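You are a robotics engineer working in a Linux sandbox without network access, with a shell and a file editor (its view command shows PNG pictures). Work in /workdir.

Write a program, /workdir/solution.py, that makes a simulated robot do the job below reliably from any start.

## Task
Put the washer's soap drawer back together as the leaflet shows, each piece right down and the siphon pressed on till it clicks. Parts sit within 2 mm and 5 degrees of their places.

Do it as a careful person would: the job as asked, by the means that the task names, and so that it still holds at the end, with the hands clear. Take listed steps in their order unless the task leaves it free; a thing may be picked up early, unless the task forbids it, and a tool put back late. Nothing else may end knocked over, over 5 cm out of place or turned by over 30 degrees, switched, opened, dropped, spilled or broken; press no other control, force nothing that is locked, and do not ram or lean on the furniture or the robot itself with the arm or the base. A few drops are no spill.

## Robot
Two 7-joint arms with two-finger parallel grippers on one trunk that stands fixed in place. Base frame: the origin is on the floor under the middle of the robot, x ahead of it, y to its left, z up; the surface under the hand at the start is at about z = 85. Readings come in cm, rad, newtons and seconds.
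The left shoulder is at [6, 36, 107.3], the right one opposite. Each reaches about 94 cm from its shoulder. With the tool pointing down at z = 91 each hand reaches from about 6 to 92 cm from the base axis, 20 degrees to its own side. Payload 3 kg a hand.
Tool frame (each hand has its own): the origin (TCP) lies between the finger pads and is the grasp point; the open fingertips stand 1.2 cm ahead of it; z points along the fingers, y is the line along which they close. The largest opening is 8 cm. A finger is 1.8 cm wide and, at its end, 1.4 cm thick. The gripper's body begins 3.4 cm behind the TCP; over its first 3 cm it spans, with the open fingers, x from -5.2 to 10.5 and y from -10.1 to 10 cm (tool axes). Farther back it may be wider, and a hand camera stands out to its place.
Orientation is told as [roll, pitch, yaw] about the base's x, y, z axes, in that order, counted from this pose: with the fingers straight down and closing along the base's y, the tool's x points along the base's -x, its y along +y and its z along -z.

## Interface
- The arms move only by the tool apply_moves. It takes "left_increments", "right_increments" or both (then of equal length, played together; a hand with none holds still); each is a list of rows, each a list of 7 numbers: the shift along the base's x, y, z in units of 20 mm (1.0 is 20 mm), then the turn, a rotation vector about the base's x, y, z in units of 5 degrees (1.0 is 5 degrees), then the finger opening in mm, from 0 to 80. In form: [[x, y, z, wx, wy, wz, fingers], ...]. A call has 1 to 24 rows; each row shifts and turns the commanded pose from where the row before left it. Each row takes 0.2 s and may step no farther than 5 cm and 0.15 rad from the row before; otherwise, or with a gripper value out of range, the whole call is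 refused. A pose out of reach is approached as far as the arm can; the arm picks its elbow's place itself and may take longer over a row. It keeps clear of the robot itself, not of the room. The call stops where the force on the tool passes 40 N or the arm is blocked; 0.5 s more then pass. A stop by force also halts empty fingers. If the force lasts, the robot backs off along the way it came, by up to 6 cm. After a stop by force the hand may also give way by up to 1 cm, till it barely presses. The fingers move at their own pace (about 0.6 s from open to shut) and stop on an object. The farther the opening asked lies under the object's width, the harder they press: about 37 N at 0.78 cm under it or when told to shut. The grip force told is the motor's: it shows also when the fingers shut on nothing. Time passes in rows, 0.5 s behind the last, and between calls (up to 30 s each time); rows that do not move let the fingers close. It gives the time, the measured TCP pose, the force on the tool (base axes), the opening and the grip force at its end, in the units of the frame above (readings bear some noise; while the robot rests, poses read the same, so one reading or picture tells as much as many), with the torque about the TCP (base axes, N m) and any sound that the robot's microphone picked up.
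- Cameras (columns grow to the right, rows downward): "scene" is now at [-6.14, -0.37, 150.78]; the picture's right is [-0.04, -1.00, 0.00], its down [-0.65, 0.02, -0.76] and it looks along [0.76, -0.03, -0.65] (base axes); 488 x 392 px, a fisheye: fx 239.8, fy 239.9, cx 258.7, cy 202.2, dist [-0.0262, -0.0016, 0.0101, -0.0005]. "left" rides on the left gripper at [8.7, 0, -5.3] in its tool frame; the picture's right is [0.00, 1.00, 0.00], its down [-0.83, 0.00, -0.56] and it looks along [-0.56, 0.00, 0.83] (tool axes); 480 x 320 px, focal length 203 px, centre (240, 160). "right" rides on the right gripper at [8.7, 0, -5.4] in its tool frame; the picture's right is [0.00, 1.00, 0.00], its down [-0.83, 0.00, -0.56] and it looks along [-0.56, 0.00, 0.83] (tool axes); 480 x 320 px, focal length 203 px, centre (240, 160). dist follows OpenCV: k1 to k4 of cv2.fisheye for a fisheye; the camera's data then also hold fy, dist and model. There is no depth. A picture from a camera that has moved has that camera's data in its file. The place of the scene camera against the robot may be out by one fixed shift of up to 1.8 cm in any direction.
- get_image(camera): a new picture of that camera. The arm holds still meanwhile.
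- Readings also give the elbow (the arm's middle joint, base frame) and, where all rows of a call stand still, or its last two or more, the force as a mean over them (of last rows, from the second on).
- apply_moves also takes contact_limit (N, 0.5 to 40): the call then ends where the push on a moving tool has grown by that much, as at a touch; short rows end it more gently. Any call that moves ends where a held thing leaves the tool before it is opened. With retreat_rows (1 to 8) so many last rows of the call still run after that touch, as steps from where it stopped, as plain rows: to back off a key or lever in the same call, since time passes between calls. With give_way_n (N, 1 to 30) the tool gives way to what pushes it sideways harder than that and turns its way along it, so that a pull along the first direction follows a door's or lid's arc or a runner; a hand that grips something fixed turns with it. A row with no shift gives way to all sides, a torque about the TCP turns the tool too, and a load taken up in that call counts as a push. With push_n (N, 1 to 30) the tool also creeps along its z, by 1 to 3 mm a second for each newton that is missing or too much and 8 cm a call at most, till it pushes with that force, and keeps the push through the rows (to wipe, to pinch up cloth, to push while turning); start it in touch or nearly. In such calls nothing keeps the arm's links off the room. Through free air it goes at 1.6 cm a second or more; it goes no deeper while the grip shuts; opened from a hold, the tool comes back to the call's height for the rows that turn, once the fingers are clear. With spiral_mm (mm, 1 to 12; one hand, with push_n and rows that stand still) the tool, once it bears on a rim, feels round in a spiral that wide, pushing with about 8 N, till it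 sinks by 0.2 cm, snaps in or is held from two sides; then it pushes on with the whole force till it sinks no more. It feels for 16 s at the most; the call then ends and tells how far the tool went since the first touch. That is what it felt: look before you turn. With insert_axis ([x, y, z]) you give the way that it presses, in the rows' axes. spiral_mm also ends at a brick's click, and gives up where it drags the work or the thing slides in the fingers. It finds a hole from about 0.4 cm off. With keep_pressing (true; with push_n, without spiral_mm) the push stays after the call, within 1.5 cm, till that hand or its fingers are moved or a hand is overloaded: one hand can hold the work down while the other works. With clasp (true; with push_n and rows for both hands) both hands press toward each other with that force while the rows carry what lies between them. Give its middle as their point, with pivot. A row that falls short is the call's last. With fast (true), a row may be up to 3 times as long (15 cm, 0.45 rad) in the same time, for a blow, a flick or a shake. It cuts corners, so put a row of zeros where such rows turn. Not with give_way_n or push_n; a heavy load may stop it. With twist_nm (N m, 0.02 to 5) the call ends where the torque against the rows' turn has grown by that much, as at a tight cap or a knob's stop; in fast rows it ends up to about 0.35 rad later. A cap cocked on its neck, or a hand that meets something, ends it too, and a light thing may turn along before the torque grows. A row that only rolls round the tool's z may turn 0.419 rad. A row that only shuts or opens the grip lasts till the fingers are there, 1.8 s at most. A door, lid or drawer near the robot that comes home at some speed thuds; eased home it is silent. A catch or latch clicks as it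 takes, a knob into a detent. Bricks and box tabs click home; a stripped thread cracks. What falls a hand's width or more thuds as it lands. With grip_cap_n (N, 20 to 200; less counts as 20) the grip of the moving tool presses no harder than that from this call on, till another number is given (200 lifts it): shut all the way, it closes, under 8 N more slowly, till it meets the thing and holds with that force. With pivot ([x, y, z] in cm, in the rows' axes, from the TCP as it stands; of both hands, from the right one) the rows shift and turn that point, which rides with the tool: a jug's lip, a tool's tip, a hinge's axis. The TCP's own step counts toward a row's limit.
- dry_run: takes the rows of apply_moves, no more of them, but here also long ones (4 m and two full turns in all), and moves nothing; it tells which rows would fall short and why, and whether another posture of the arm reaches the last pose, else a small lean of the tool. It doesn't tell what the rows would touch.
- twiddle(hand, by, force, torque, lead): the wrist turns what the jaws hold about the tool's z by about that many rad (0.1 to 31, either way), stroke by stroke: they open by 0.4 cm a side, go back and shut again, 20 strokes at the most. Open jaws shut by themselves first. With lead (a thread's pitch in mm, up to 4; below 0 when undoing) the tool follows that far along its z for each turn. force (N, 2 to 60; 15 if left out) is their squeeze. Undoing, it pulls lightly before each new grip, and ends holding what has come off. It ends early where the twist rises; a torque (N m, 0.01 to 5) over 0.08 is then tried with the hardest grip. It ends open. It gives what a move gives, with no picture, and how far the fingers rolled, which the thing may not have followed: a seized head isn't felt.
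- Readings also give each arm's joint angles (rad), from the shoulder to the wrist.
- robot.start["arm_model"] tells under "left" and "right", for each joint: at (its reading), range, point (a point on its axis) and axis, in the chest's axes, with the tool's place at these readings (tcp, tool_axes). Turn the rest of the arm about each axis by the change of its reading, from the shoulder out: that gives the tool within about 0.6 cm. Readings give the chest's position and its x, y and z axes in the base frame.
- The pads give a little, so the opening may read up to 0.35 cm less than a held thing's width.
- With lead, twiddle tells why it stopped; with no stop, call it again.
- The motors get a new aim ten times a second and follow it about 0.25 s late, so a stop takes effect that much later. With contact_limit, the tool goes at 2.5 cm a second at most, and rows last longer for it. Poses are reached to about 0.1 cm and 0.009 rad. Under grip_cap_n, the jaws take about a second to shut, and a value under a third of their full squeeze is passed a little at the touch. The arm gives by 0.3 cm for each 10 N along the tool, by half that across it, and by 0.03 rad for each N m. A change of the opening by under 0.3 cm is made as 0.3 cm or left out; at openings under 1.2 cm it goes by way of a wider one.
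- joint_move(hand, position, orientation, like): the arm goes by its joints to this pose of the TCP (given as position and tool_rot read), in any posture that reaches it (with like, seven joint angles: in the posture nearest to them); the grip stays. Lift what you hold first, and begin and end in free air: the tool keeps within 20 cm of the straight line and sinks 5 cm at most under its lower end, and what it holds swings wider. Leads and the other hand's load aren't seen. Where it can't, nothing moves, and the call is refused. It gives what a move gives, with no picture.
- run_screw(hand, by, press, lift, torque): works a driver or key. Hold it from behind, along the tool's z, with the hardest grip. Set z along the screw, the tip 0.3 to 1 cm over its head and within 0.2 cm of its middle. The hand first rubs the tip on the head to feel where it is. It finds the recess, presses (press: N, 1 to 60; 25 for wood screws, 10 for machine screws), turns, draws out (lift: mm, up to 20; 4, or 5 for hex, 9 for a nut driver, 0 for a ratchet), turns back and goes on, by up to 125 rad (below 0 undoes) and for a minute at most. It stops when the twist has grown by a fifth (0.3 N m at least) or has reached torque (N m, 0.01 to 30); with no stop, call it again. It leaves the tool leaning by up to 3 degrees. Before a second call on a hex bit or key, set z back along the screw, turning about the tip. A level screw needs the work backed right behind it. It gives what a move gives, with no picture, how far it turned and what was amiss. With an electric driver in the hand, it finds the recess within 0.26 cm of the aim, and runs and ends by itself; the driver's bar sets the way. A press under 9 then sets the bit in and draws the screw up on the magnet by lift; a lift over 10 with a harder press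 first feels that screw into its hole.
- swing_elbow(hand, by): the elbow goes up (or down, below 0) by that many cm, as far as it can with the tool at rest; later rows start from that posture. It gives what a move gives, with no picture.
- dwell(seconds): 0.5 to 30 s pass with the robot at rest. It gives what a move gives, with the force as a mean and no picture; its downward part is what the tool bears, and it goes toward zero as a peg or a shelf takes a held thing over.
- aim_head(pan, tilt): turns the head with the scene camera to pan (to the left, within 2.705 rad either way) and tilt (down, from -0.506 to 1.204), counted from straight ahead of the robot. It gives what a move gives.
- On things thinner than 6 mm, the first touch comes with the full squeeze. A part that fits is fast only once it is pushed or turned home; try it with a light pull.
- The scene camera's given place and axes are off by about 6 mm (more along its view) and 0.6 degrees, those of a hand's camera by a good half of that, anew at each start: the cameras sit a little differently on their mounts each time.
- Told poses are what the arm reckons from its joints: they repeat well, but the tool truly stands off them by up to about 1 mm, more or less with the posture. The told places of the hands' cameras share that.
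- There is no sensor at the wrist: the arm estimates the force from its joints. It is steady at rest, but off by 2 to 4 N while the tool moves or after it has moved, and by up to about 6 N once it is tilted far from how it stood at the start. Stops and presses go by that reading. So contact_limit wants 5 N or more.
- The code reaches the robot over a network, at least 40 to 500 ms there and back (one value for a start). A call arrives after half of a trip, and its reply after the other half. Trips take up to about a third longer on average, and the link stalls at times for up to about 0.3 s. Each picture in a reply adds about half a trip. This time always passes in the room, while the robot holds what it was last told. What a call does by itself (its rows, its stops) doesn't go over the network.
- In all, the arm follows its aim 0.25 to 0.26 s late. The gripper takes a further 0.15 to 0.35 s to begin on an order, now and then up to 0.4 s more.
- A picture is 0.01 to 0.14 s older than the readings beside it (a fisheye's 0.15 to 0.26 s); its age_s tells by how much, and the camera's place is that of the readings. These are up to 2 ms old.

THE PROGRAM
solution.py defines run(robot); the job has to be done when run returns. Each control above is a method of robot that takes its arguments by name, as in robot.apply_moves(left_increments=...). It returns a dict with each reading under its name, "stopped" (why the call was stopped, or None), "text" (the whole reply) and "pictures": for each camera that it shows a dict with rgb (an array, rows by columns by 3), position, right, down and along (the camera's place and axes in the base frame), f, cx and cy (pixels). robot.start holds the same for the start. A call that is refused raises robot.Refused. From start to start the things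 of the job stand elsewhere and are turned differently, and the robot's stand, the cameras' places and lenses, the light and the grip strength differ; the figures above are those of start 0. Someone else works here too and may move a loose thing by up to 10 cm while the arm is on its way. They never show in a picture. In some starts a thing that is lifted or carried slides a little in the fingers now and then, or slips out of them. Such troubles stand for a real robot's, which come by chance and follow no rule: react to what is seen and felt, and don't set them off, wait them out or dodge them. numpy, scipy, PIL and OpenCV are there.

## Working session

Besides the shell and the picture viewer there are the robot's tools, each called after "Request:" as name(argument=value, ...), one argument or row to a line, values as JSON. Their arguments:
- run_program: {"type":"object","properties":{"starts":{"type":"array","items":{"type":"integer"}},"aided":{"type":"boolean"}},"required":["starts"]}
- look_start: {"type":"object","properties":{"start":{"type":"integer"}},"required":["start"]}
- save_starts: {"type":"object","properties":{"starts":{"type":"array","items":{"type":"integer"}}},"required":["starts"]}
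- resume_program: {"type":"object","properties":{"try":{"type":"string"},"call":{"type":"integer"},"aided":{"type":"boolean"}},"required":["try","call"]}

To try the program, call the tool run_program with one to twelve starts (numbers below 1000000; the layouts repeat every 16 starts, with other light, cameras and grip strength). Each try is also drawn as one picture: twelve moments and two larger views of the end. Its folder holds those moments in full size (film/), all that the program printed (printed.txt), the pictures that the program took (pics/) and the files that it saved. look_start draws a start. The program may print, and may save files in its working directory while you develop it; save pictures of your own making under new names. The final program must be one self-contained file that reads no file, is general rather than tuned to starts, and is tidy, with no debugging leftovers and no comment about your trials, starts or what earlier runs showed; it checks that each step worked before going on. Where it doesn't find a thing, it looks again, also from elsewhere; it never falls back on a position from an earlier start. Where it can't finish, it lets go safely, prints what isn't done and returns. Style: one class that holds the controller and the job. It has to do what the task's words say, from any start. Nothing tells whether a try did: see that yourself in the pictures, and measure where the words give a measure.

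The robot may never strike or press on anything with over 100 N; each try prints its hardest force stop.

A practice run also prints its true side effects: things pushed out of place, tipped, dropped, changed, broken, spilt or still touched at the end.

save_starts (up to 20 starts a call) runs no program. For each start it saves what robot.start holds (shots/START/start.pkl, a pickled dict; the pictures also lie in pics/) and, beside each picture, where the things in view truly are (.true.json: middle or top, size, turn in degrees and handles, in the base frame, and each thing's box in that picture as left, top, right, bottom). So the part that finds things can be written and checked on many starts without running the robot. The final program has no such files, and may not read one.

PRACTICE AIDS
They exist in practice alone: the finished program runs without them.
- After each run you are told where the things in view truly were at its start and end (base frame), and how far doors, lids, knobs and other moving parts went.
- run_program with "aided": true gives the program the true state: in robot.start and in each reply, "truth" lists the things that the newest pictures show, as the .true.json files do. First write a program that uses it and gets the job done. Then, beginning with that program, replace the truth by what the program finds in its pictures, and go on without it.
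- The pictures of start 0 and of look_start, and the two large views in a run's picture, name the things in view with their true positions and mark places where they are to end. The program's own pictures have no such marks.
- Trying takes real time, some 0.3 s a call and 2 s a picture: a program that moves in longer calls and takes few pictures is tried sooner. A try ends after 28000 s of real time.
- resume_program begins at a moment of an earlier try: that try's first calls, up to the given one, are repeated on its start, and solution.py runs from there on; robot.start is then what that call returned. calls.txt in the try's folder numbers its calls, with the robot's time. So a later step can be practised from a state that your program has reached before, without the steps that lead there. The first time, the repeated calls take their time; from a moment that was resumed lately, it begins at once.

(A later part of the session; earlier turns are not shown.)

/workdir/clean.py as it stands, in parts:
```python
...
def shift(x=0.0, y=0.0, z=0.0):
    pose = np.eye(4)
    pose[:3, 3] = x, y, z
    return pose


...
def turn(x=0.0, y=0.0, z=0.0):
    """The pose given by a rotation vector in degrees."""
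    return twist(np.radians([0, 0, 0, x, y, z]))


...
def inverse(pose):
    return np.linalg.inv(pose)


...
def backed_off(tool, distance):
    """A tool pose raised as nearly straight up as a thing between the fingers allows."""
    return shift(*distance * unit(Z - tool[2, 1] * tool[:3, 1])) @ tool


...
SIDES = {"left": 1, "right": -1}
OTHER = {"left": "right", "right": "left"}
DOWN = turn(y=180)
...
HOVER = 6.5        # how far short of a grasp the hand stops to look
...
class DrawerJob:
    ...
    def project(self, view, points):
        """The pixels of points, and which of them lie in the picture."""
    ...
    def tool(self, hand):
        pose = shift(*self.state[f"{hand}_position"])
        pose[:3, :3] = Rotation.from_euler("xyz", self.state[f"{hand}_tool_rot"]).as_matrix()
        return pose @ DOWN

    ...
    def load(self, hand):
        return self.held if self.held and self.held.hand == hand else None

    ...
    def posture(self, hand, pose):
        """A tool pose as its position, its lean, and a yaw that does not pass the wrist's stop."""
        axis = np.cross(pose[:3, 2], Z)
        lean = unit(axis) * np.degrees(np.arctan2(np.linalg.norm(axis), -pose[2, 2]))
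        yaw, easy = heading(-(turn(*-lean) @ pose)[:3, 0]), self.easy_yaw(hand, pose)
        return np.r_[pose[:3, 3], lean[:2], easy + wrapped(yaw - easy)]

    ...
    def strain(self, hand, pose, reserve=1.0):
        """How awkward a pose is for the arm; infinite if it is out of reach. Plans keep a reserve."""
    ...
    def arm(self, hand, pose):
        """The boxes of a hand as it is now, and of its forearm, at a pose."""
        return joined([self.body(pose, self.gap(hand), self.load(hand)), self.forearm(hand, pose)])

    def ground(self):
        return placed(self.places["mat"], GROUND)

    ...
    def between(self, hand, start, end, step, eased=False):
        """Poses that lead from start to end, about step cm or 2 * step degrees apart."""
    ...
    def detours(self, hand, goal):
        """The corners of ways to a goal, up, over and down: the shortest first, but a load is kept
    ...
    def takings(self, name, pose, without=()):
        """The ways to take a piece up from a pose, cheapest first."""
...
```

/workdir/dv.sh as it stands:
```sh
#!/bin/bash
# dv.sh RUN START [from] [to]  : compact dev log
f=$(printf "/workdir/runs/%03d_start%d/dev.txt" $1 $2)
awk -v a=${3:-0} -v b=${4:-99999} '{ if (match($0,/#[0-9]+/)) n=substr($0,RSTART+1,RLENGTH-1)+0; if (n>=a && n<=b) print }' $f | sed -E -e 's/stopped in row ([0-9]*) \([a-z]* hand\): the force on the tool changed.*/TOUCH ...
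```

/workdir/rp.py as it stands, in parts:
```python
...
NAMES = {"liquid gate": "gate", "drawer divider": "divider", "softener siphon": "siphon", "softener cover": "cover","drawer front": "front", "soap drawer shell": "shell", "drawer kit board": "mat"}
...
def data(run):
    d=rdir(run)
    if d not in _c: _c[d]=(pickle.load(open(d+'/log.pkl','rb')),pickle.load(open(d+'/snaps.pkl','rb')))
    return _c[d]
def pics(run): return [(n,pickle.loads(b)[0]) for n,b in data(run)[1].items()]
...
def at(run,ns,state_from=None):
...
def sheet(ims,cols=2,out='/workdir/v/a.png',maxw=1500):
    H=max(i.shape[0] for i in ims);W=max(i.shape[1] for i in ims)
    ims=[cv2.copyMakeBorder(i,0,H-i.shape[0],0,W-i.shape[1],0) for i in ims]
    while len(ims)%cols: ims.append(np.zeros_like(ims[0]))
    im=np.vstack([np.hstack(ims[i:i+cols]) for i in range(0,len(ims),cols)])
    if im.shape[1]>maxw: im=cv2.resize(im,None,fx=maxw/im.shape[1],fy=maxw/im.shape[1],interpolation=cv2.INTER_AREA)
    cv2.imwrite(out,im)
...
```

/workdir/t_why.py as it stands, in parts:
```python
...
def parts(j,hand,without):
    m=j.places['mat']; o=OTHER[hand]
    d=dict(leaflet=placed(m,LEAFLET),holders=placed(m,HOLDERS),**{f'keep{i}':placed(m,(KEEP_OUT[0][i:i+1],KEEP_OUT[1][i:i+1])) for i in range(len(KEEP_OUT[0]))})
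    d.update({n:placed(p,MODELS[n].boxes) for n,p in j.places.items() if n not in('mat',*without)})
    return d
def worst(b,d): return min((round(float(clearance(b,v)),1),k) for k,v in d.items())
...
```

```bash
cd /workdir && grep -h "left the tool" runs/017_start{2,35,39,5,33}/dev.txt | cut -c1-150; ./dv.sh 17 2 293 425 | grep "PICK\|HAND\|INSERT\|hold\|#.* left \[\|#.* right \[" | cut -c1-150
```

```text
   #159 right [50.51, -9.82, 96.36] F[-1.4, -1.5, 0.0] gap 0.0 stopped in row 14 (right hand): the held thing left the tool; the commanded pose is now
   #307 left [72.39, 29.18, 95.0] F[0.3, 0.2, -1.0] gap 0.0 stopped in row 4 (left hand): the held thing left the tool; the commanded pose is now the 
   #337 left [70.45, 22.42, 99.98] F[2.5, 1.8, -1.2] gap 0.0 stopped in row 12 (left hand): the held thing left the tool; the commanded pose is now th
   #367 left [58.55, 27.65, 91.39] F[3.4, 2.9, 0.4] gap 1.96 stopped in row 1 (left hand): the held thing left the tool; the commanded pose is now the
   #426 left [56.59, 38.6, 103.7] F[2.6, 3.3, -0.9] gap 0.0 heard: thud | stopped in row 8 (left hand): the held thing left the tool; the commanded po
   #194 right [51.4, -9.97, 96.47] F[0.5, -1.2, 0.2] gap 0.0 stopped in row 6 (right hand): the held thing left the tool; the commanded pose is now th
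   #256 right [54.94, -7.56, 97.95] F[-0.9, 0.2, -0.2] gap 0.0 stopped in row 13 (right hand): the held thing left the tool; the commanded pose is now
   #319 right [62.76, -18.26, 99.64] F[0.6, -0.6, 0.1] gap 0.0 stopped in row 4 (right hand): the held thing left the tool; the commanded pose is now 
   #407 right [50.06, -10.88, 94.44] F[-0.9, -0.8, 1.0] gap 0.0 stopped in row 11 (right hand): the held thing left the tool; the commanded pose is no
   #220 left [51.3, 25.36, 104.22] F[-1.5, 0.6, -0.4] gap 0.0 heard: thud, thud | stopped in row 20 (left hand): the held thing left the tool; the com
   #172 left [68.89, 21.56, 99.18] F[3.3, -0.1, -1.8] gap 0.0 stopped in row 4 (left hand): the held thing left the tool; the commanded pose is now th
   #149 left [83.72, 21.7, 99.54] F[-0.2, -0.8, -1.7] gap 0.0 stopped in row 4 (left hand): the held thing left the tool; the commanded pose is now th
   #191 left [67.73, 28.5, 95.15] F[-0.2, 0.2, -0.8] gap 0.0 stopped in row 7 (left hand): the held thing left the tool; the commanded pose is now the
#293 t=574 PICK front left cost 0.0 open 3.2 w 1.6 [72.31 29.03 92.97 5.75 -8.07 33.86] in piece [-0.06 0. 6.94] [0.17 0. -0.98]
 #303 left [72.37, 29.2, 94.42] F[2.2, 1.9, 0.2] gap 3.2 
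 #304 left [72.39, 29.2, 92.94] F[2.4, 0.3, -0.4] gap 3.2 
 #307 left [72.39, 29.18, 95.0] F[0.3, 0.2, -1.0] gap 0.0 stopped in row 4 (left hand): the held thing left the tool; the commanded pose is now the me
#323 t=636 PICK front left cost 0.0 open 3.2 w 1.6 [72.22 29.14 92.97 5.48 -8.06 33.9] in piece [-0.06 0. 6.94] [0.17 0. -0.98]
 #330 left [72.27, 29.22, 94.42] F[0.1, 1.7, -1.4] gap 3.2 
 #331 left [72.3, 29.22, 92.96] F[1.6, 2.5, -0.7] gap 3.2 
#334 t=661 INSERT front left [70.49 15.48 93.1 0.05 -10.2 0.02] 2.8 t0
 #337 left [70.45, 22.42, 99.98] F[2.5, 1.8, -1.2] gap 0.0 stopped in row 12 (left hand): the held thing left the tool; the commanded pose is now the 
#352 t=692 PICK front left cost 2.4 open 8.0 w 7.0 [68.62 27.74 87.78 -1.25 25.12 0.34] in piece [-1.85 -0.87 3.5] [-0.42 0.91 0.]
 #359 left [68.54, 27.73, 89.33] F[2.1, 1.4, 1.0] gap 8.01 
 #360 left [68.55, 27.73, 87.78] F[1.6, 2.4, 0.3] gap 8.01 
#363 t=718 HANDOVER [50.08 2.07 92.09 -49.17 -0. -198.24] [50.99 -2.07 93.83 49.17 0. 156.26]
 #367 left [58.55, 27.65, 91.39] F[3.4, 2.9, 0.4] gap 1.96 stopped in row 1 (left hand): the held thing left the tool; the commanded pose is now the m
#383 t=751 PICK front right cost 2.9 open 8.0 w 7.0 [57.8 27.32 87.27 1.08 -33.17 2.53] in piece [-2.15 -0.87 3.5] [0.42 0.91 0.]
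 #391 right [57.78, 27.33, 88.72] F[-2.3, 1.4, 3.1] gap 8.01 
 #392 right [57.81, 27.26, 87.23] F[-0.3, 2.1, 4.3] gap 8.01 
#395 t=786 HANDOVER [49.46 -2.12 92.32 47.11 0. 9.07] [51.61 2.12 93.6 -47.11 -0. 24.76]
 hold [-0.05 -0.05 -0.12] [-0.96 -0.12 0.52] | front y-56.6 t42.7 e [0.05 -0.03 0.04] y-56.0 t44
 #409 left [51.67, 1.95, 93.68] F[-1.4, 2.2, 0.3] gap 3.4 
#416 t=822 UNTWIST right [-133.79 29.51 136.99 141.98 -22.29 62.22 17.59]
#422 t=836 INSERT front left [71.69 15.48 93.09 0.04 9.78 0.03] 2.8 t0
```

```bash
cd /workdir && cat rp.py; ls runs/017_start22/pics | head -60 | tr '\n' ' '; python3 - <<'E'
import pickle,numpy as np
for run,rng in (('017_start22',(137,143)),('017_start22',(172,177)),('017_start33',(225,235))):
    log=pickle.load(open(f'runs/{run}/log.pkl','rb'))
    for i in range(*rng):
        n,k,o=log[i]
        if n=='apply_moves': print(run,i,{a:b for a,b in k.items() if 'incr' not in a},o['left_position'],o['left_force'],o['time'],o['stopped'])
E
```

```text
"""offline access to a run: job,views = at(run, [call numbers]); job state is that of the LAST view"""
import pickle,cv2,numpy as np,glob,importlib
import clean as S
from clean import *
np.set_printoptions(precision=2,suppress=True,linewidth=200)
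NAMES = {"liquid gate": "gate", "drawer divider": "divider", "softener siphon": "siphon", "softener cover": "cover","drawer front": "front", "soap drawer shell": "shell", "drawer kit board": "mat"}
CENTRE = {"gate": (0, 0, 3.3), "divider": (0, 0, 3.3), "siphon": (0, 0, 3.4), "cover": (0, 0, 1.25),"front": (0, -0.35, 3.5), "shell": (0, 0, 2.5), "mat": (0, 0, 0.15)}
_c={}
def rdir(run): return '/workdir/runs/%03d_start%d'%run
def data(run):
    d=rdir(run)
    if d not in _c: _c[d]=(pickle.load(open(d+'/log.pkl','rb')),pickle.load(open(d+'/snaps.pkl','rb')))
    return _c[d]
def pics(run): return [(n,pickle.loads(b)[0]) for n,b in data(run)[1].items()]
def picfile(run,n):
    fs=sorted(glob.glob(rdir(run)+'/pics/*.png'),key=lambda f:int(f.split('/')[-1].split('_')[0]))
    fs=[f for f in fs if not f.split('/')[-1].startswith('000')]
    return fs[list(data(run)[1]).index(n)]
class R:
    Refused=ValueError
    def get_image(s,camera): return {'pictures':{camera:s.p}}
def at(run,ns,state_from=None):
    log,snaps=data(run); views=[]
    j=DrawerJob.__new__(DrawerJob); j.robot=R()
    last=pickle.loads(snaps[state_from or ns[-1]])
    for n in ns:
        cam,state,rd,truth=pickle.loads(snaps[n])
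        vars(j).update(last[1]); j.state=rd
        j.robot.p=dict(log[n][2]['pictures'][cam],rgb=cv2.imread(picfile(run,n))[...,::-1])
        v=j.take_view(cam); v.n=n; v.truth=truth; views.append(v)
    j.truth=truth
    return j,views
def overlay(j,v,poses=None,sc=3,crop=None,reach=3,flip=True):
    im=cv2.resize(np.ascontiguousarray(v.picture['rgb'][...,::-1]),None,fx=sc,fy=sc,interpolation=cv2.INTER_CUBIC)
    allq=[]
    for name,pose in (poses if poses is not None else j.places).items():
        pts=j.outline(v,name,pose)[0]
        if not len(pts): continue
        q=j.project(v,pts)[0]; allq.append(q)
        t=j.trace(v,name,pose,reach)
        for p in t.pixels: cv2.circle(im,tuple(np.int32((p+.5)*sc*16-8)),24,(0,255,0),-1,cv2.LINE_AA,4)
        for p in q: cv2.circle(im,tuple(np.int32((p+.5)*sc*16-8)),20,(0,0,255),-1,cv2.LINE_AA,4)
    if crop and allq:
        q=np.vstack(allq); a=np.maximum((q.min(0)-crop)*sc,0).astype(int); b=((q.max(0)+crop)*sc).astype(int); im=im[a[1]:b[1],a[0]:b[0]]
    if flip and v.camera!='scene': im=np.ascontiguousarray(im[::-1,::-1])
    cv2.putText(im,f'{v.n}{v.camera[0]}',(4,14),0,.5,(0,255,255),1)
    return im
def sheet(ims,cols=2,out='/workdir/v/a.png',maxw=1500):
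    H=max(i.shape[0] for i in ims);W=max(i.shape[1] for i in ims)
    ims=[cv2.copyMakeBorder(i,0,H-i.shape[0],0,W-i.shape[1],0) for i in ims]
    while len(ims)%cols: ims.append(np.zeros_like(ims[0]))
    im=np.vstack([np.hstack(ims[i:i+cols]) for i in range(0,len(ims),cols)])
    if im.shape[1]>maxw: im=cv2.resize(im,None,fx=maxw/im.shape[1],fy=maxw/im.shape[1],interpolation=cv2.INTER_AREA)
    cv2.imwrite(out,im)
def err(j,name,pose,truth=None):
    t=(truth or j.truth).get(name); c=carry(pose,CENTRE[name])
    return f"{name} {c} yaw {heading(-pose[:3,1]):.1f} tilt {np.degrees(np.arccos(np.clip(pose[2,2],-1,1))):.1f}"+(f" err {c-t['centre']} ({t['yaw']},{t['tilt']})" if t else '')
000_left.json 000_left.png 000_right.json 000_right.png 000_scene.json 000_scene.png 008_scene.json 008_scene.png 013_right.json 013_right.png 020_left.json 020_left.png 024_left.json 024_left.png 029_left.json 029_left.png 033_left.json 033_left.png 038_left.json 038_left.png 042_left.json 042_left.png 048_right.json 048_right.png 052_right.json 052_right.png 057_right.json 057_right.png 061_right.json 061_right.png 065_right.json 065_right.png 070_right.json 070_right.png 079_left.json 079_left.png 098_right.json 098_right.png 099_left.json 099_left.png 1001_right.json 1001_right.png 1007_right.json 1007_right.png 1012_right.json 1012_right.png 1015_right.json 1015_right.png 1019_right.json 1019_right.png 1022_right.json 1022_right.png 1025_right.json 1025_right.png 1030_right.json 1030_right.png 115_left.json 115_left.png 118_left.json 118_left.png 017_start22 137 {'contact_limit': 8} [60.42, 13.97, 90.84] [1.0, 0.7, 1.7] 282.0 None
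017_start22 138 {'contact_limit': 8} [69.44, 13.93, 90.88] [-1.5, 0.5, -1.4] 286.4 None
017_start22 139 {'contact_limit': 8} [69.44, 13.95, 90.32] [0.3, 0.9, -0.1] 287.5 None
017_start22 140 {'push_n': 8} [61.02, 14.04, 87.56] [11.7, -4.1, 5.1] 292.7 None
017_start22 141 {} [60.73, 14.05, 87.65] [8.7, -4.3, -1.1] 293.7 None
017_start22 142 {} [60.41, 14.2, 88.5] [-0.4, -0.2, -1.7] 294.8 None
017_start22 172 {'contact_limit': 8} [60.21, 10.91, 90.27] [-1.3, 0.9, 1.4] 366.9 None
017_start22 173 {'contact_limit': 8} [60.22, 10.92, 89.75] [-0.4, 0.4, 1.9] 367.9 None
017_start22 174 {'push_n': 8} [51.43, 11.28, 87.82] [5.7, -1.7, 4.8] 373.2 None
017_start22 175 {} [51.31, 11.45, 87.92] [8.3, 0.3, -1.4] 374.2 None
017_start22 176 {} [51.16, 11.28, 88.75] [-0.3, 1.7, -2.4] 375.2 None
017_start33 226 {} [79.62, 31.27, 102.57] [-0.7, 0.5, -1.6] 412.8 None
017_start33 228 {} [75.73, 23.7, 96.18] [-0.4, 1.7, -3.2] 415.6 None
017_start33 229 {'contact_limit': 8} [75.76, 23.66, 90.18] [-0.6, 1.7, -1.1] 418.6 None
017_start33 230 {'contact_limit': 8} [74.44, 21.31, 90.16] [-0.2, 0.9, -1.4] 420.3 None
017_start33 231 {'contact_limit': 8} [74.45, 21.35, 89.68] [0.7, 1.0, -1.4] 421.3 None
017_start33 232 {'push_n': 8} [75.7, 23.02, 88.54] [-8.9, -4.6, 9.4] 423.3 None
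017_start33 233 {} [75.67, 23.05, 88.53] [-5.8, -5.6, 1.6] 424.3 None
017_start33 234 {} [75.92, 23.51, 89.03] [0.5, 0.6, -1.2] 425.2 None
```

```bash
cd /workdir && cat > t_sl.py <<'E'
import glob,re,sys
from rp import *
for d in sorted(glob.glob('runs/*_start*')):
    run=tuple(map(int,re.findall(r'\d+',d)))
    if run[0]<int(sys.argv[1]) or not glob.glob(d+'/snaps.pkl'): continue
    txt=open(d+'/dev.txt').read().split('\n')
    ev=[m for m in (re.match(r'#(\d+) t=\d+ SLIDE (\w+) (\w+) (\[.*?\]) pressed (\w+)',l) for l in txt) if m]
    if not ev: continue
    log,snaps=data(run)
    def tr(name,rng): return next((t for k in rng if 0<k<len(log) and log[k][0]=='get_image' for t in (log[k][2].get('truth') or []) if NAMES.get(t['name'])==name),None)
    for m in ev[:5]:
        n=int(m[1]); a,b=tr(m[2],range(n,0,-1)),tr(m[2],range(n+6,n+60)); sa,sb=tr('shell',range(n,0,-1)),tr('shell',range(n+6,n+60))
        k=next((k for k in range(n+1,n+14) if 'push_n' in log[k][1] or log[k][1].get('contact_limit')==12),None)
        print(run,n,m[2],m[4],m[5],'from',np.array(a['centre'])-[*sa['centre'][:2],86.1],a['tilt'],'moved',b and np.array(b['centre'])-a['centre'],b and b['tilt'],'shell',sb and (np.array(sb['centre'])-sa['centre'])[:2],'F',k and log[k][2][m[3]+'_force'])
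E
python3 t_sl.py 14 | sed -E 's/ +/ /g'
```

```text
(14, 6) 111 siphon [-1.35 -2.34 0. ] True from [ 15. -12.2 -0.2] 90 moved [ 0. -0.2 0. ] 90 shell [0. 0.] F [-0.5, 1.7, 0.4]
(14, 6) 139 siphon [-0. -2.7 0. ] True from [ 15. -12.4 -0.2] 90 moved [ 0.5 -1. 0. ] 90 shell [0. 0.] F [-0.1, 0.0, -0.8]
(14, 6) 167 siphon [-2.7 0. 0. ] True from [ 15.5 -13.4 -0.2] 90 moved [-1.8 0.3 0. ] 90 shell [0. 0.] F [2.7, -3.7, 9.7]
(14, 6) 194 siphon [-0. -5. 0.] False from [ 13.7 -13.1 -0.2] 90 moved [ 0.7 -1.8 0. ] 90 shell [0. 0.] F [-2.2, 1.4, -1.0]
(14, 8) 242 gate [-1.35 2.34 0. ] False from [-5.3 16.7 3.3] 0 moved [0. 0. 0.] 0 shell [0. 0.] F [0.0, -2.3, 1.0]
(15, 10) 221 divider [-9. 0. 0.] False from [ 2.5 11.1 3.2] 12 moved [-5.7 -1. -1.2] 90 shell [-5.4 -2.6] F [2.3, 1.5, 1.6]
(15, 10) 511 divider [-9. 0. 0.] True from [ 2.2 12.7 2. ] 90 moved [ 0.3 -0.4 -1.9] 90 shell [ 1.5 -1.5] F [5.5, 1.3, 4.2]
(15, 10) 589 divider [-7.79 4.5 0. ] True from [ 1. 13.8 0.1] 90 moved [-0.6 0.3 0. ] 90 shell [0. 0.] F [4.6, -5.2, 8.6]
(15, 10) 706 divider [-1.35 -2.34 0. ] False from [ 0.4 14.1 0.1] 90 moved [0. 0. 0.] 90 shell [0. 0.] F None
(15, 10) 960 divider [-7.79 -4.5 0. ] True from [ 0.4 14.2 0.1] 90 moved [0. 0. 0.] 90 shell [2.9 0.6] F [7.2, 3.6, 8.9]
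(15, 22) 138 siphon [-1.35 -2.34 0. ] True from [ 15. -12.2 -0.2] 90 moved [-0.1 -0.6 0. ] 90 shell [0. 0.] F [-1.6, 2.4, 4.5]
(15, 22) 166 siphon [-0. -5. 0.] False from [ 14.9 -12.8 -0.2] 90 moved [ 1. -1.5 0. ] 90 shell [0. 0.] F [0.6, 2.6, -0.2]
(16, 41) 566 cover [-1.35 -2.34 0. ] False from [ 10.1 -19.4 1.1] 12 moved [-0.6 -2. 0.2] 14 shell [0. 0.] F [-1.2, 0.1, 1.5]
(17, 22) 133 divider [-9. 0. 0.] True from [ 3.2 15.1 1.3] 68 moved [-7. 0.6 -0.2] 90 shell [-3.3 0.5] F [11.7, -4.1, 5.1]
(17, 22) 168 divider [-9. 0. 0.] True from [-0.5 15.2 1.1] 90 moved [-7.3 -0.1 0. ] 90 shell [-4.9 0.2] F [5.7, -1.7, 4.8]
(17, 22) 278 divider [-7.79 4.5 0. ] True from [-2.9 14.9 1.1] 90 moved [-2.7 1.7 -0.3] 97 shell [0. 0.] F [2.1, -0.2, 1.3]
(17, 22) 753 divider [-5. 0. 0.] False from [-5.6 16.6 0.8] 97 moved [0. 0. 0.] 97 shell [0. 0.] F None
(17, 33) 225 divider [1.35 2.34 0. ] True from [-2.7 19. 1. ] 90 moved [ 0.3 0.4 -0.1] 90 shell [0.1 0. ] F [-8.9, -4.6, 9.4]
(17, 33) 249 divider [4.33 2.5 0. ] True from [-2.5 19.4 0.9] 90 moved [0.4 0.1 0. ] 90 shell [0. 0.] F [-0.1, -0.5, 3.7]
(17, 33) 272 divider [-2.7 0. 0. ] True from [-2.1 19.5 0.9] 90 moved [-0.2 0.2 -0.8] 90 shell [0. 0.] F [3.8, -1.0, 3.5]
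(17, 33) 297 divider [2.34 1.35 0. ] True from [-2.3 19.7 0.1] 90 moved [0.8 0.4 0. ] 90 shell [0. 0.] F [-7.2, -4.6, 9.5]
(17, 33) 354 divider [0. 2.7 0. ] True from [-1.9 19.6 0.1] 90 moved [0. 2.1 0. ] 90 shell [0. 0.] F [-0.2, -7.9, 10.2]
```

```bash
cd /workdir && python3 - <<'E'
from rp import *
ims=[]
for run,ns in (((17,22),[n for n,c in pics((17,22)) if 118<n<134][:2]+[n for n,c in pics((17,22)) if 142<n<169][:2]+[n for n,c in pics((17,22)) if 215<n<229][:2]),):
    for n in ns:
        j,(v,)=at(run,[n]); c=j.project(v,np.array([j.truth['divider']['centre']]))[0][0].astype(int)
        im=cv2.resize(np.ascontiguousarray(v.picture['rgb'][max(c[1]-55,0):c[1]+55,max(c[0]-75,0):c[0]+75,::-1]),None,fx=3,fy=3,interpolation=cv2.INTER_CUBIC)
        cv2.putText(im,str(n),(4,14),0,.5,(0,255,255),1); ims.append(im)
sheet(ims,3)
E
```

```text
(no output)
```

View /workdir/v/a.png

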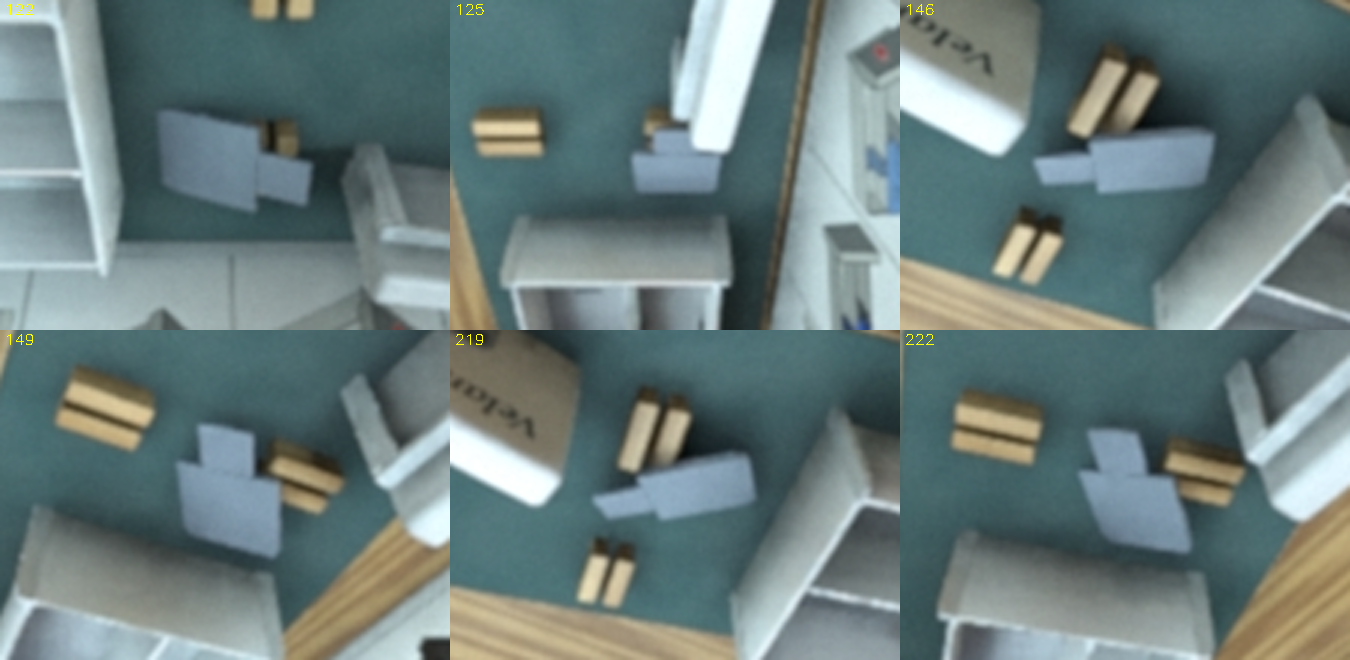

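```bash
cd /workdir && ./dv.sh 17 33 354 390 | cut -c1-150 | head -24; ./dv.sh 17 28 56 127 | grep -v "fit " | cut -c1-150 | head -24;  ./dv.sh 17 28 128 150 | grep  "PICK\|dry" | cut -c1-120 | tail -8
```

```text
 #354 fit 1x4 0.78 shell y-90.2 t0.5 e [0.1 0.12 0.02] y-90.0 t0
 #354 fit 22x4 0.78 divider y156.5 t90.9 e [0.16 0.11 0.17] y-16.0 t90
 #354 fit 10x4 0.77 divider y89.6 t90.1 e [0.16 0.12 0.17] y-16.0 t90
#354 t=658 SLIDE divider left [0. 2.7 0.] pressed True open 8.0 [74.74 20.32 88.28 -4.39 3.5 -53.96]
 #358 left [74.79, 23.06, 88.76] F[-0.9, -0.1, -0.7] gap 8.0 
 #359 left [74.77, 20.34, 88.71] F[-0.9, -0.2, -1.4] gap 8.0 
 #360 left [74.77, 20.35, 88.26] F[-1.1, -1.6, 0.6] gap 8.0 
#363 t=686 SEARCH divider
 #377 fit 1x4 0.81 shell y-90.1 t0.5 e [0.11 0.11 0.03] y-90.0 t0
 #377 fit 22x4 0.84 divider y-33.7 t89.2 e [0.15 0.07 0.18] y-16.0 t90
 #377 fit 10x4 0.84 divider y-63.3 t89.5 e [0.15 0.07 0.17] y-16.0 t90
#377 t=708 PICK divider left cost 3.4 open 5.9 w 4.35 [80.79 26.02 87.46 0.68 0.34 -195.38] in piece [0. -1.1 1.3] [0. 1. 0.]
 #382 fit 1x1 0.66 divider y-67.6 t89.6 e [0.01 0.09 0.19] y-16.0 t90
 #382 fit 1x1 0.76 front y-50.7 t0.1 e [0.05 0.14 -0.02] y-51.0 t0
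 #384 left [80.64, 26.06, 88.89] F[-1.4, -0.1, -1.2] gap 6.0 
 #385 left [80.64, 26.03, 87.33] F[-2.4, 1.0, 4.2] gap 5.99 
#389 t=731 HANDOVER [58.9 1.81 91.93 -45.04 -0. -48.] [62.34 -1.81 94.21 45.04 0. -0.07]
Setback: the left hand has no free way.
#389 t=731 HANDOVER [62.34 1.81 91.93 -45.04 0. -132.] [58.9 -1.81 94.21 45.04 -0. 0.07]
Setback: the left hand has no free way.
#389 t=731 HANDOVER [58.9 1.81 91.93 -45.04 -0. -48.] [62.34 -1.81 94.21 45.04 0. 179.93]
Setback: the left hand has no free way.
#389 t=731 ASIDE divider
Setback: there is no place to lay the divider down.
 mounts {'left': array([-0.23, -0.22, 0.37, -0.04, -0.01, 0.38]), 'right': array([-0.17, 0.34, 0.25, 0.06, 0.1 , -0.28])} {'right': array([0.91, 0.89,
 mat [65.59 -4.14 86.11] y-90.3 t0.1 e [0.09 -0.14 -0.09] y-90.0 t0 0.75
 shell y-90.3 t0.1 e [0.08 -0.09 -0.1] y-90.0 t0 0.87
 mounts {'left': array([-0.23, -0.24, 0.36, -0.07, -0.01, 0.39]), 'right': array([-0.15, 0.32, 0.23, 0. , 0.08, -0.29])} {'right': array([0.91, 0.89, 
 mat [65.59 -4.13 86.1] y-90.3 t0.1 e [0.09 -0.13 -0.1] y-90.0 t0 0.91
 shell y-90.3 t0.1 e [0.09 -0.1 -0.1] y-90.0 t0 0.89
 front [65.59 8.33 89.54] y-94.0 t0.2 e [0.19 -0.07 -0.06] y-94.0 t0 0.85
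 gate [60.48 11.44 89.33] y-90.3 t0.8 e [0.18 -0.06 -0.07] y-90.0 t0 0.78
 divider [68.92 11.45 89.2] y-89.2 t2.5 e [0.12 -0.05 -0.2] y-90.0 t0 0.58
 cover [62.2 -30.2 87.31] y40.6 t0.6 e [-0.1 -0.1 0.01] y41.0 t0 0.78
 siphon [71.54 -18.67 86.99] y143.7 t89.4 e [0.04 -0.07 -0.01] y-130.0 t90 0.88
#56 t=87 PICK gate left cost 5.3 open 1.9 w 0.3 [57.03 11.45 89.76 0.37 -48.02 -0.66] in piece [-3.44 0. 3.73] [0.74 0. -0.67]
 #67 left [57.06, 11.39, 91.26] F[-1.1, -0.9, 3.1] gap 1.9 
 #68 left [57.03, 11.39, 89.73] F[-2.3, -0.9, 1.7] gap 1.9 
#71 t=143 HANDOVER [50. 2.05 92.11 -34.08 -0. -90.] [50. -2.05 93.8 34.08 -0. 90.]
 hold [-0.02 0.01 -0.04] [0.08 -0.01 0.03] | gate y-179.9 t13.9 e [0.02 -0.22 -0.09] y-180.0 t14
 #87 right [50.07, -2.12, 93.82] F[1.9, 0.1, 1.4] gap 2.1 
#94 t=186 UNTWIST left [-111.33 57.52 120.21 142.72 -47.73 80.1 36.73]
#97 t=192 CHAOS drop gate at [-18.42 -20.8 11.83]
 #98 right [47.69, -25.06, 100.68] F[0.7, 0.1, 1.6] gap 1.54 heard: thud
Setback: the gate has slipped out of the fingers.
#100 t=196 UNTWIST left [-111.33 57.52 120.21 142.78 -47.73 80.1 36.73]
 now [10.43 -20.51 8.71 132.81 3.09 67.49 17.42] 4, 2.525, 0.138, 1.03, -0.367] right_elbow: [2.22, -30.9, 139.31] chest position: [0.0, 0.0, 107.29] 
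#105 t=206 SEARCH gate
 dry: left hand would fall short: row 18 (row 18: the arm would meet the other arm; short by 2.2 cm and 0.017 rad; no cl
#142 t=465 PICK gate left cost 11.7 open 7.8 w 6.176327538631477 [34.38 -36.46 86.42 -9.41 -16.83 -30.7] in piece [0.03 
#143 t=486 PICK gate left cost 12.7 open 7.8 w 6.176327538631477 [34.48 -36.51 86.2 -0.23 -1.35 -30.62] in piece [0. 1.1
#143 t=486 PICK gate left cost 8.2 open 7.1 w 5.5 [34.37 -36.48 86.42 -5.08 -18.68 -195.64] in piece [0. 1.32 2.09] [0. 
#144 t=518 PICK gate left cost 13.2 open 8.0 w 7.390083445627209 [34.48 -36.51 86.2 -0.23 -1.35 14.38] in piece [0. 1.1 
#145 t=540 PICK gate left cost 12.4 open 7.1 w 5.5 [34.37 -36.48 86.42 -5.08 -18.68 -15.64] in piece [0. 1.32 2.09] [0. 
#146 t=558 PICK gate left cost 13.2 open 7.1 w 5.5 [33.61 -36.27 86.18 -0.23 -1.35 -15.62] in piece [0. 1.1 1.3] [0. -1.
#146 t=558 PICK gate left cost 13.3 open 7.8 w 6.176327538631477 [34.48 -36.51 86.2 -0.23 -1.35 -0.62] in piece [0. 1.1 
```

```bash
cd /workdir && cat > t10.py <<'E'
from rp import *
from t_why import parts,worst
def restore(run,n):
    log,snaps=data(run); k=max(s for s in snaps if s<=n)
    j,_=at(run,[k]); j.state=next(log[i][2] for i in range(n,0,-1) if 'left_position' in log[i][2])
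    j.aim={h:j.tool(h) for h in SIDES}; return j
def explain(j,hand,goal):
    l=j.load(hand); d=parts(j,hand,[l.name] if l else []); d['ground']=j.ground(); d['arm']=j.arm(OTHER[hand],j.tool(OTHER[hand]))
    print('from',j.posture(hand,j.aim[hand]),worst(j.arm(hand,j.aim[hand]),d),'to',j.posture(hand,goal),worst(j.arm(hand,goal),d))
    from collections import Counter
    c=Counter()
    for corners in j.detours(hand,goal):
        poses=[p for leg in zip(corners,corners[1:]) for p in j.between(hand,*leg,2.5)]
        bad=[p for p in poses if j.strain(hand,p,0)==np.inf]
        if bad: c['strain '+str(j.posture(hand,bad[0]).round())]+=1
        else: c[str(min(worst(j.arm(hand,p),d) for p in poses))]+=1
    print(c.most_common(6))
if __name__=='__main__':
    j=restore((17,33),389)
    P=j.places['divider']; t=shift(z=-2)@j.tool('left')
    j.held=Record(name='divider',hand='left',grasp=Record(pose=inverse(P)@t,width=4.35,final=False,on_ground=True,cost=0,becomes=None),mishaps=0); j.places['divider']=shift(z=2)@P
    explain(j,'left',shift(58.9,1.81,91.93)@turn(-45,0)@turn(z=-48)@DOWN)
    j=restore((17,28),123); print(j.places['gate'][:3,3], j.tool('right')[:3,3])
    w=j.takings('gate',j.places['gate']); print([(x.hand,round(x.cost,1)) for x in w[:30:3]],sum(x.hand=='right' for x in w))
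    explain(j,'left',backed_off(j.places['gate']@w[0].grasp.pose,HOVER))
E
python3 t10.py;  ./dv.sh 17 28 105 127 | grep  "PICK\|dry" | cut -c1-150 | head -5
```

```text
from [  80.6   26.    89.2    0.3    0.4 -195.9] (0.3, 'front') to [ 58.9   1.8  91.9 -45.   -0.  -48. ] (3.2, 'ground')
[("(0.2, 'front')", 45), ("(-3.3, 'front')", 9), ("(0.0, 'front')", 8), ("(-2.5, 'front')", 6), ("(-2.7, 'front')", 6), ("(-2.8, 'front')", 3)]
#122 t=233 PICK gate left cost 3.2 open 7.1 w 5.5 [33.61 -36.27 86.18 -0.23 -1.35 -15.62] in piece [0. 1.1 1.3] [0. -1. 0.]
#125 t=244 PICK gate left cost 5.2 open 7.1 w 5.5 [33.61 -36.27 86.18 -0.23 -1.35 -15.62] in piece [0. 1.1 1.3] [0. -1. 0.]
#125 t=244 PICK gate left cost 5.4 open 7.1 w 5.5 [34.48 -36.51 86.2 -0.23 -1.35 -15.62] in piece [0. 1.1 2.2] [0. -1. 0.]
#125 t=244 PICK gate left cost 6.4 open 7.1 w 5.5 [34.37 -36.48 86.42 -5.08 -18.68 -15.64] in piece [0. 1.32 2.09] [0. -0.95 0.31]
#125 t=244 PICK gate left cost 7.2 open 7.1 w 5.5 [33.61 -36.27 86.18 -0.23 -1.35 -15.62] in piece [0. 1.1 1.3] [0. -1. 0.]Traceback (most recent call last):
  File "/workdir/t10.py", line 23, in <module>
    j=restore((17,28),123); print(j.places['gate'][:3,3], j.tool('right')[:3,3])
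                                  ~~~~~~~~^^^^^^^^
KeyError: 'gate'
```

```bash
cd /workdir && ./dv.sh 17 39 330 447 | grep -v "fit .* \(gate\|divider\|siphon\|front\|shell\)\|^ shell" | cut -c1-140; ./dv.sh 17 12 358 396 | grep -v "fit .* \(gate\|divider\|siphon\|front\|shell\)\|^ shell" | cut -c1-140
```

```text
#330 t=673 INSERT cover right [73.4 -3.66 93.02 -0.09 -4.13 90.32] 2.0 t4
 #340 fit 1x2 0.65 cover y-89.6 t4.2 e [0.05 0.09 0.14] y-90.0 t4
 #340 fit 1x2 0.65 cover y-89.7 t4.3 e [0.05 0.09 0.12] y-90.0 t4
 hold [-0.05 0.08 0.09] [0.05 0.23 0.] | cover y-89.6 t4.2 e [0.04 0.08 0.15] y-90.0 t4
 #343 right [73.65, -3.63, 95.42] F[-0.2, 1.0, -0.6] gap 0.74 TOUCH r7
 #346 right [73.58, -3.77, 93.94] F[0.0, 1.4, -1.0] gap 0.73 
 #347 right [73.61, -3.68, 93.23] F[-0.3, 1.1, -0.3] gap 0.74 TOUCH r10
#347 LOWERED True calls 6 off [-0. -0.06 0.11]
 #363 fit 1x3 0.54 cover y-89.6 t0.6 e [0.08 0.24 -0.01] y-90.0 t4
 #363 fit 5x3 0.81 cover y-89.5 t3.8 e [0.1 0.18 0.09] y-90.0 t4
Setback: the cover does not sit in its place.
#363 t=736 PICK cover right cost 1.5 open 2.4 w 0.8 [73.48 -3.6 93.23 6.18 0.23 90.48] in piece [0. 2.14 2.44] [0. 0.17 -0.98]
 #368 fit 1x1 0.73 cover y-89.7 t3.9 e [0.09 0.12 0.09] y-90.0 t4
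 #371 right [73.41, -3.69, 94.8] F[-0.8, 1.0, -1.9] gap 2.44 
 #372 right [73.43, -3.74, 93.27] F[0.2, 1.6, -2.0] gap 2.44 
#375 t=760 INSERT cover right [73.54 -3.66 93.11 10.09 -0.08 90.3] 2.0 t0
 #381 fit 1x2 0.58 cover y-89.4 t0.1 e [-0.05 0.06 0.19] y-90.0 t0
 #381 fit 30x2 0.58 cover y-89.4 t0.2 e [-0.05 0.07 0.18] y-90.0 t0
 hold [-0. 0.09 0.03] [0.02 -0.08 -0.19] | cover y-89.3 t0.2 e [-0.06 0.07 0.18] y-90.0 t0
 #384 right [73.62, -3.8, 93.94] F[0.0, 1.0, -1.4] gap 0.73 
 #385 right [73.63, -3.72, 93.68] F[-0.2, 1.2, -0.5] gap 0.73 TOUCH r8
 #388 right [73.52, -3.85, 93.96] F[0.4, 0.8, -1.3] gap 0.73 
 #389 right [73.53, -3.77, 93.28] F[1.4, 0.9, -0.2] gap 0.73 TOUCH r9
#389 LOWERED True calls 7 off [-0.05 -0.05 0.21]
#391 t=785 UNTWIST left [95.91 9.51 -62.91 127.83 22.17 13.92 -13.92]
 now [6.47 -15.3 5.33 127.83 1.32 67.61 11.29] 482, 0.178, 1.035, -0.265] right_elbow: [3.09, -30.59, 139.41] chest position: [0.01, 0.0, 10
 #406 fit 1x3 0.56 cover y-89.6 t0.3 e [-0.15 -0.04 -0.02] y-90.0 t4
 #406 fit 5x3 0.84 cover y-89.4 t3.5 e [-0.14 -0.03 0.16] y-90.0 t4
Setback: the cover does not sit in its place.
#406 t=814 PICK cover right cost 0.9 open 2.4 w 0.8 [73.34 -3.82 93.32 6.5 -0.07 90.62] in piece [0. 2.14 2.44] [0. 0.17 -0.98]
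 #413 fit 1x1 0.74 cover y-89.5 t3.9 e [0.02 0.08 0.15] y-90.0 t4
 #416 right [73.49, -3.76, 94.73] F[0.8, 0.4, -1.4] gap 2.42 
 #417 right [73.48, -3.76, 93.25] F[0.3, -0.2, -1.2] gap 2.42 
#420 t=847 INSERT cover right [73.35 -3.79 92.98 10.33 -0.03 90.2] 2.0 t0
 #426 fit 1x2 0.57 cover y-90.2 t0.6 e [-0. 0.05 0.07] y-90.0 t2
 #426 fit 30x2 0.64 cover y-89.5 t2.4 e [-0.02 0.07 0.12] y-90.0 t2
 hold [0.09 0.06 0.11] [-0.09 -2.21 -0.23] | cover y-89.4 t2.3 e [-0.02 0.06 0.13] y-90.0 t2
 #429 fit 1x2 0.63 cover y-89.9 t0.5 e [0.02 0.07 0.13] y-90.0 t1
 #429 fit 1x2 0.64 cover y-89.9 t0.5 e [0.02 0.07 0.13] y-90.0 t1
 hold [-0.05 0.02 -0.03] [-0.21 0.04 -0.05] | cover y-89.9 t0.4 e [0.02 0.09 0.12] y-90.0 t1
 #432 right [73.57, -3.59, 93.96] F[-0.9, 1.9, -1.0] gap 0.73 
 #433 right [73.55, -3.65, 93.18] F[-0.4, 1.0, -0.7] gap 0.73 TOUCH r11
#433 LOWERED True calls 3 off [-0.02 0.02 0.15]
#358 t=657 INSERT cover right [68.48 -8.15 92.89 -10.02 -0.26 90.48] 2.0 t0
 #368 fit 1x2 0.39 cover y-89.5 t0.5 e [0. 0.15 0.1] y-89.0 t5
 #368 fit 30x2 0.73 cover y-89.3 t4.4 e [0.01 0.17 -0.05] y-89.0 t5
 hold [-0.05 0.03 0.21] [0.06 -3.93 0.02] | cover y-89.4 t4.1 e [0.01 0.18 -0.06] y-89.0 t5
 #371 fit 1x2 0.74 cover y-89.5 t0.3 e [-0.02 0.14 -0.04] y-89.0 t0
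 #371 fit 1x2 0.74 cover y-89.5 t0.2 e [-0.02 0.14 -0.04] y-89.0 t0
 hold [-0.02 -0. -0.01] [0.23 0.02 0.07] | cover y-89.6 t0.4 e [-0.02 0.15 -0.04] y-89.0 t0
 #374 right [68.66, -8.15, 94.04] F[-1.3, 1.1, 0.2] gap 0.71 
 #375 right [68.69, -8.1, 93.66] F[-0.2, -1.0, 1.2] gap 0.71 TOUCH r8
 #378 right [68.6, -8.27, 94.0] F[-1.0, 0.7, 0.1] gap 0.71 
 #379 right [68.59, -8.22, 93.25] F[-0.9, 0.6, -0.1] gap 0.71 TOUCH r11
#379 LOWERED True calls 7 off [0. -0.11 0.13]
 #394 fit 1x3 0.63 cover y-89.1 t1.2 e [0.01 0.05 -0.05] y-90.0 t4
 #394 fit 5x3 0.82 cover y-89.4 t3.6 e [-0.01 0.07 0.05] y-90.0 t4
Setback: the cover does not sit in its place.
#394 t=708 PICK cover right cost 1.8 open 2.4 w 0.8 [68.59 -8.27 93.07 -3.49 0.93 90.53] in piece [0. 2.2 2.3] [0. 0. -1.]
```

```bash
cd /workdir && cat t_ins.py; python3 - <<'E'
import pickle
log=pickle.load(open('runs/017_start39/log.pkl','rb'))
for i in (340,363,381,406,426,429,447):
    print(i,[(t['name'][-6:],t['centre'],t['yaw'],t['tilt']) for t in log[i][2].get('truth') or [] if t['name'] in('softener cover','soap drawer shell','drawer divider')])
print([t for t in log[363][2]['truth'] if t['name']=='softener cover'])
print([k for k in log[345][2]])
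E
```

```text
"""true offset of a piece from the shell at each insertion's entry"""
import sys,glob,re
from rp import *
piece=sys.argv[1]
for d in sorted(glob.glob('runs/*_start*')):
    run=tuple(map(int,re.findall(r'\d+',d)))
    if run[0]<int(sys.argv[2]) or not glob.glob(d+'/snaps.pkl'): continue
    txt=open(d+'/dev.txt').read().split('\n'); log,snaps=data(run)
    for i,l in enumerate(txt):
        m=re.match(r'#(\d+) t=\d+ INSERT %s (\w+)'%piece,l)
        if not m: continue
        n0,hand=int(m[1]),m[2]
        k=next((k for k in range(n0+1,len(log)) if log[k][0]=='apply_moves' and 'contact_limit' in log[k][1]),None)
        if k is None or k>n0+40: continue
        pn=max(n for n in snaps if n<k)
        if pn<n0: continue
        cam,st,rd,tr=pickle.loads(snaps[pn])
        j=DrawerJob.__new__(DrawerJob); j.state=rd; t0=j.tool(hand)
        j.state=log[k-1][2]; t1=j.tool(hand); j.state=log[k][2]; t2=j.tool(hand); k2=k+1 if log[k+1][0]=='apply_moves' and 'contact_limit' in log[k+1][1] else k; j.state=log[k2][2]; t2=j.tool(hand)
        out=next((x for x in txt[i+1:] if x.startswith(('Setback','#'))),'')
        c=np.r_[tr[piece]['centre'],1]; sh=np.array(tr['shell']['centre'])
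        a=(t1@inverse(t0)@c)[:3]-sh; b=(t2@inverse(t0)@c)[:3]-sh
        nxt=min((n for n in snaps if n>k),default=pn); st2=pickle.loads(snaps[nxt])[1]
        print(run,n0,hand[0],'above',a,'stop',b,'yaw',tr[piece]['yaw'],tr['shell']['yaw'],'tilt',tr[piece]['tilt'],'drift',np.degrees(rotation_vector(t2@inverse(t1))).round(1),'FAIL' if 'Setback' in out else '')
340 [('ivider', [73.6, -0.6, 89.8], -90.0, 0), (' cover', [73.4, -5.9, 96.2], -90.0, 4), (' shell', [70.6, -0.6, 88.6], -90.0, 0)]
363 [('ivider', [73.5, -0.6, 89.8], -90.0, 0), (' cover', [73.4, -6.0, 92.1], -90.0, 4), (' shell', [70.5, -0.6, 88.6], -90.0, 0)]
381 [('ivider', [73.4, -0.6, 89.8], -90.0, 0), (' cover', [73.5, -5.8, 96.1], -90.0, 0), (' shell', [70.5, -0.6, 88.6], -90.0, 0)]
406 [('ivider', [73.4, -0.6, 89.8], -90.0, 0), (' cover', [73.5, -6.0, 92.1], -90.0, 4), (' shell', [70.5, -0.6, 88.6], -90.0, 0)]
426 [('ivider', [73.4, -0.6, 89.8], -90.0, 0), (' cover', [73.3, -6.0, 95.9], -90.0, 2), (' shell', [70.5, -0.6, 88.6], -90.0, 0)]
429 [('ivider', [73.4, -0.6, 89.8], -90.0, 0), (' cover', [73.5, -5.9, 94.9], -90.0, 1), (' shell', [70.5, -0.6, 88.6], -90.0, 0)]
447 [('ivider', [73.5, -0.6, 89.8], -90.0, 0), (' cover', [73.5, -5.9, 91.7], -90.0, 0), (' shell', [70.5, -0.6, 88.6], -90.0, 0)]
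[{'name': 'softener cover', 'centre': [73.4, -6.0, 92.1], 'size': [9.5, 5.1, 2.5], 'yaw': -90.0, 'tilt': 4, 'foot_top_z': [90.5, 93.6]}]
['stopped', 'text', 'time', 'left_position', 'left_tool_rot', 'left_force', 'left_torque', 'left_finger_gap', 'left_grip_force', 'left_joint angles', 'left_elbow', 'right_position', 'right_tool_rot', 'right_force', 'right_torque', 'right_finger_gap', 'right_grip_force', 'right_joint angles', 'right_elbow', "right joints allow a turn about the tool's z of", 'chest position', 'chest axes', 'head pan, tilt', 'truth', 'pictures']
```

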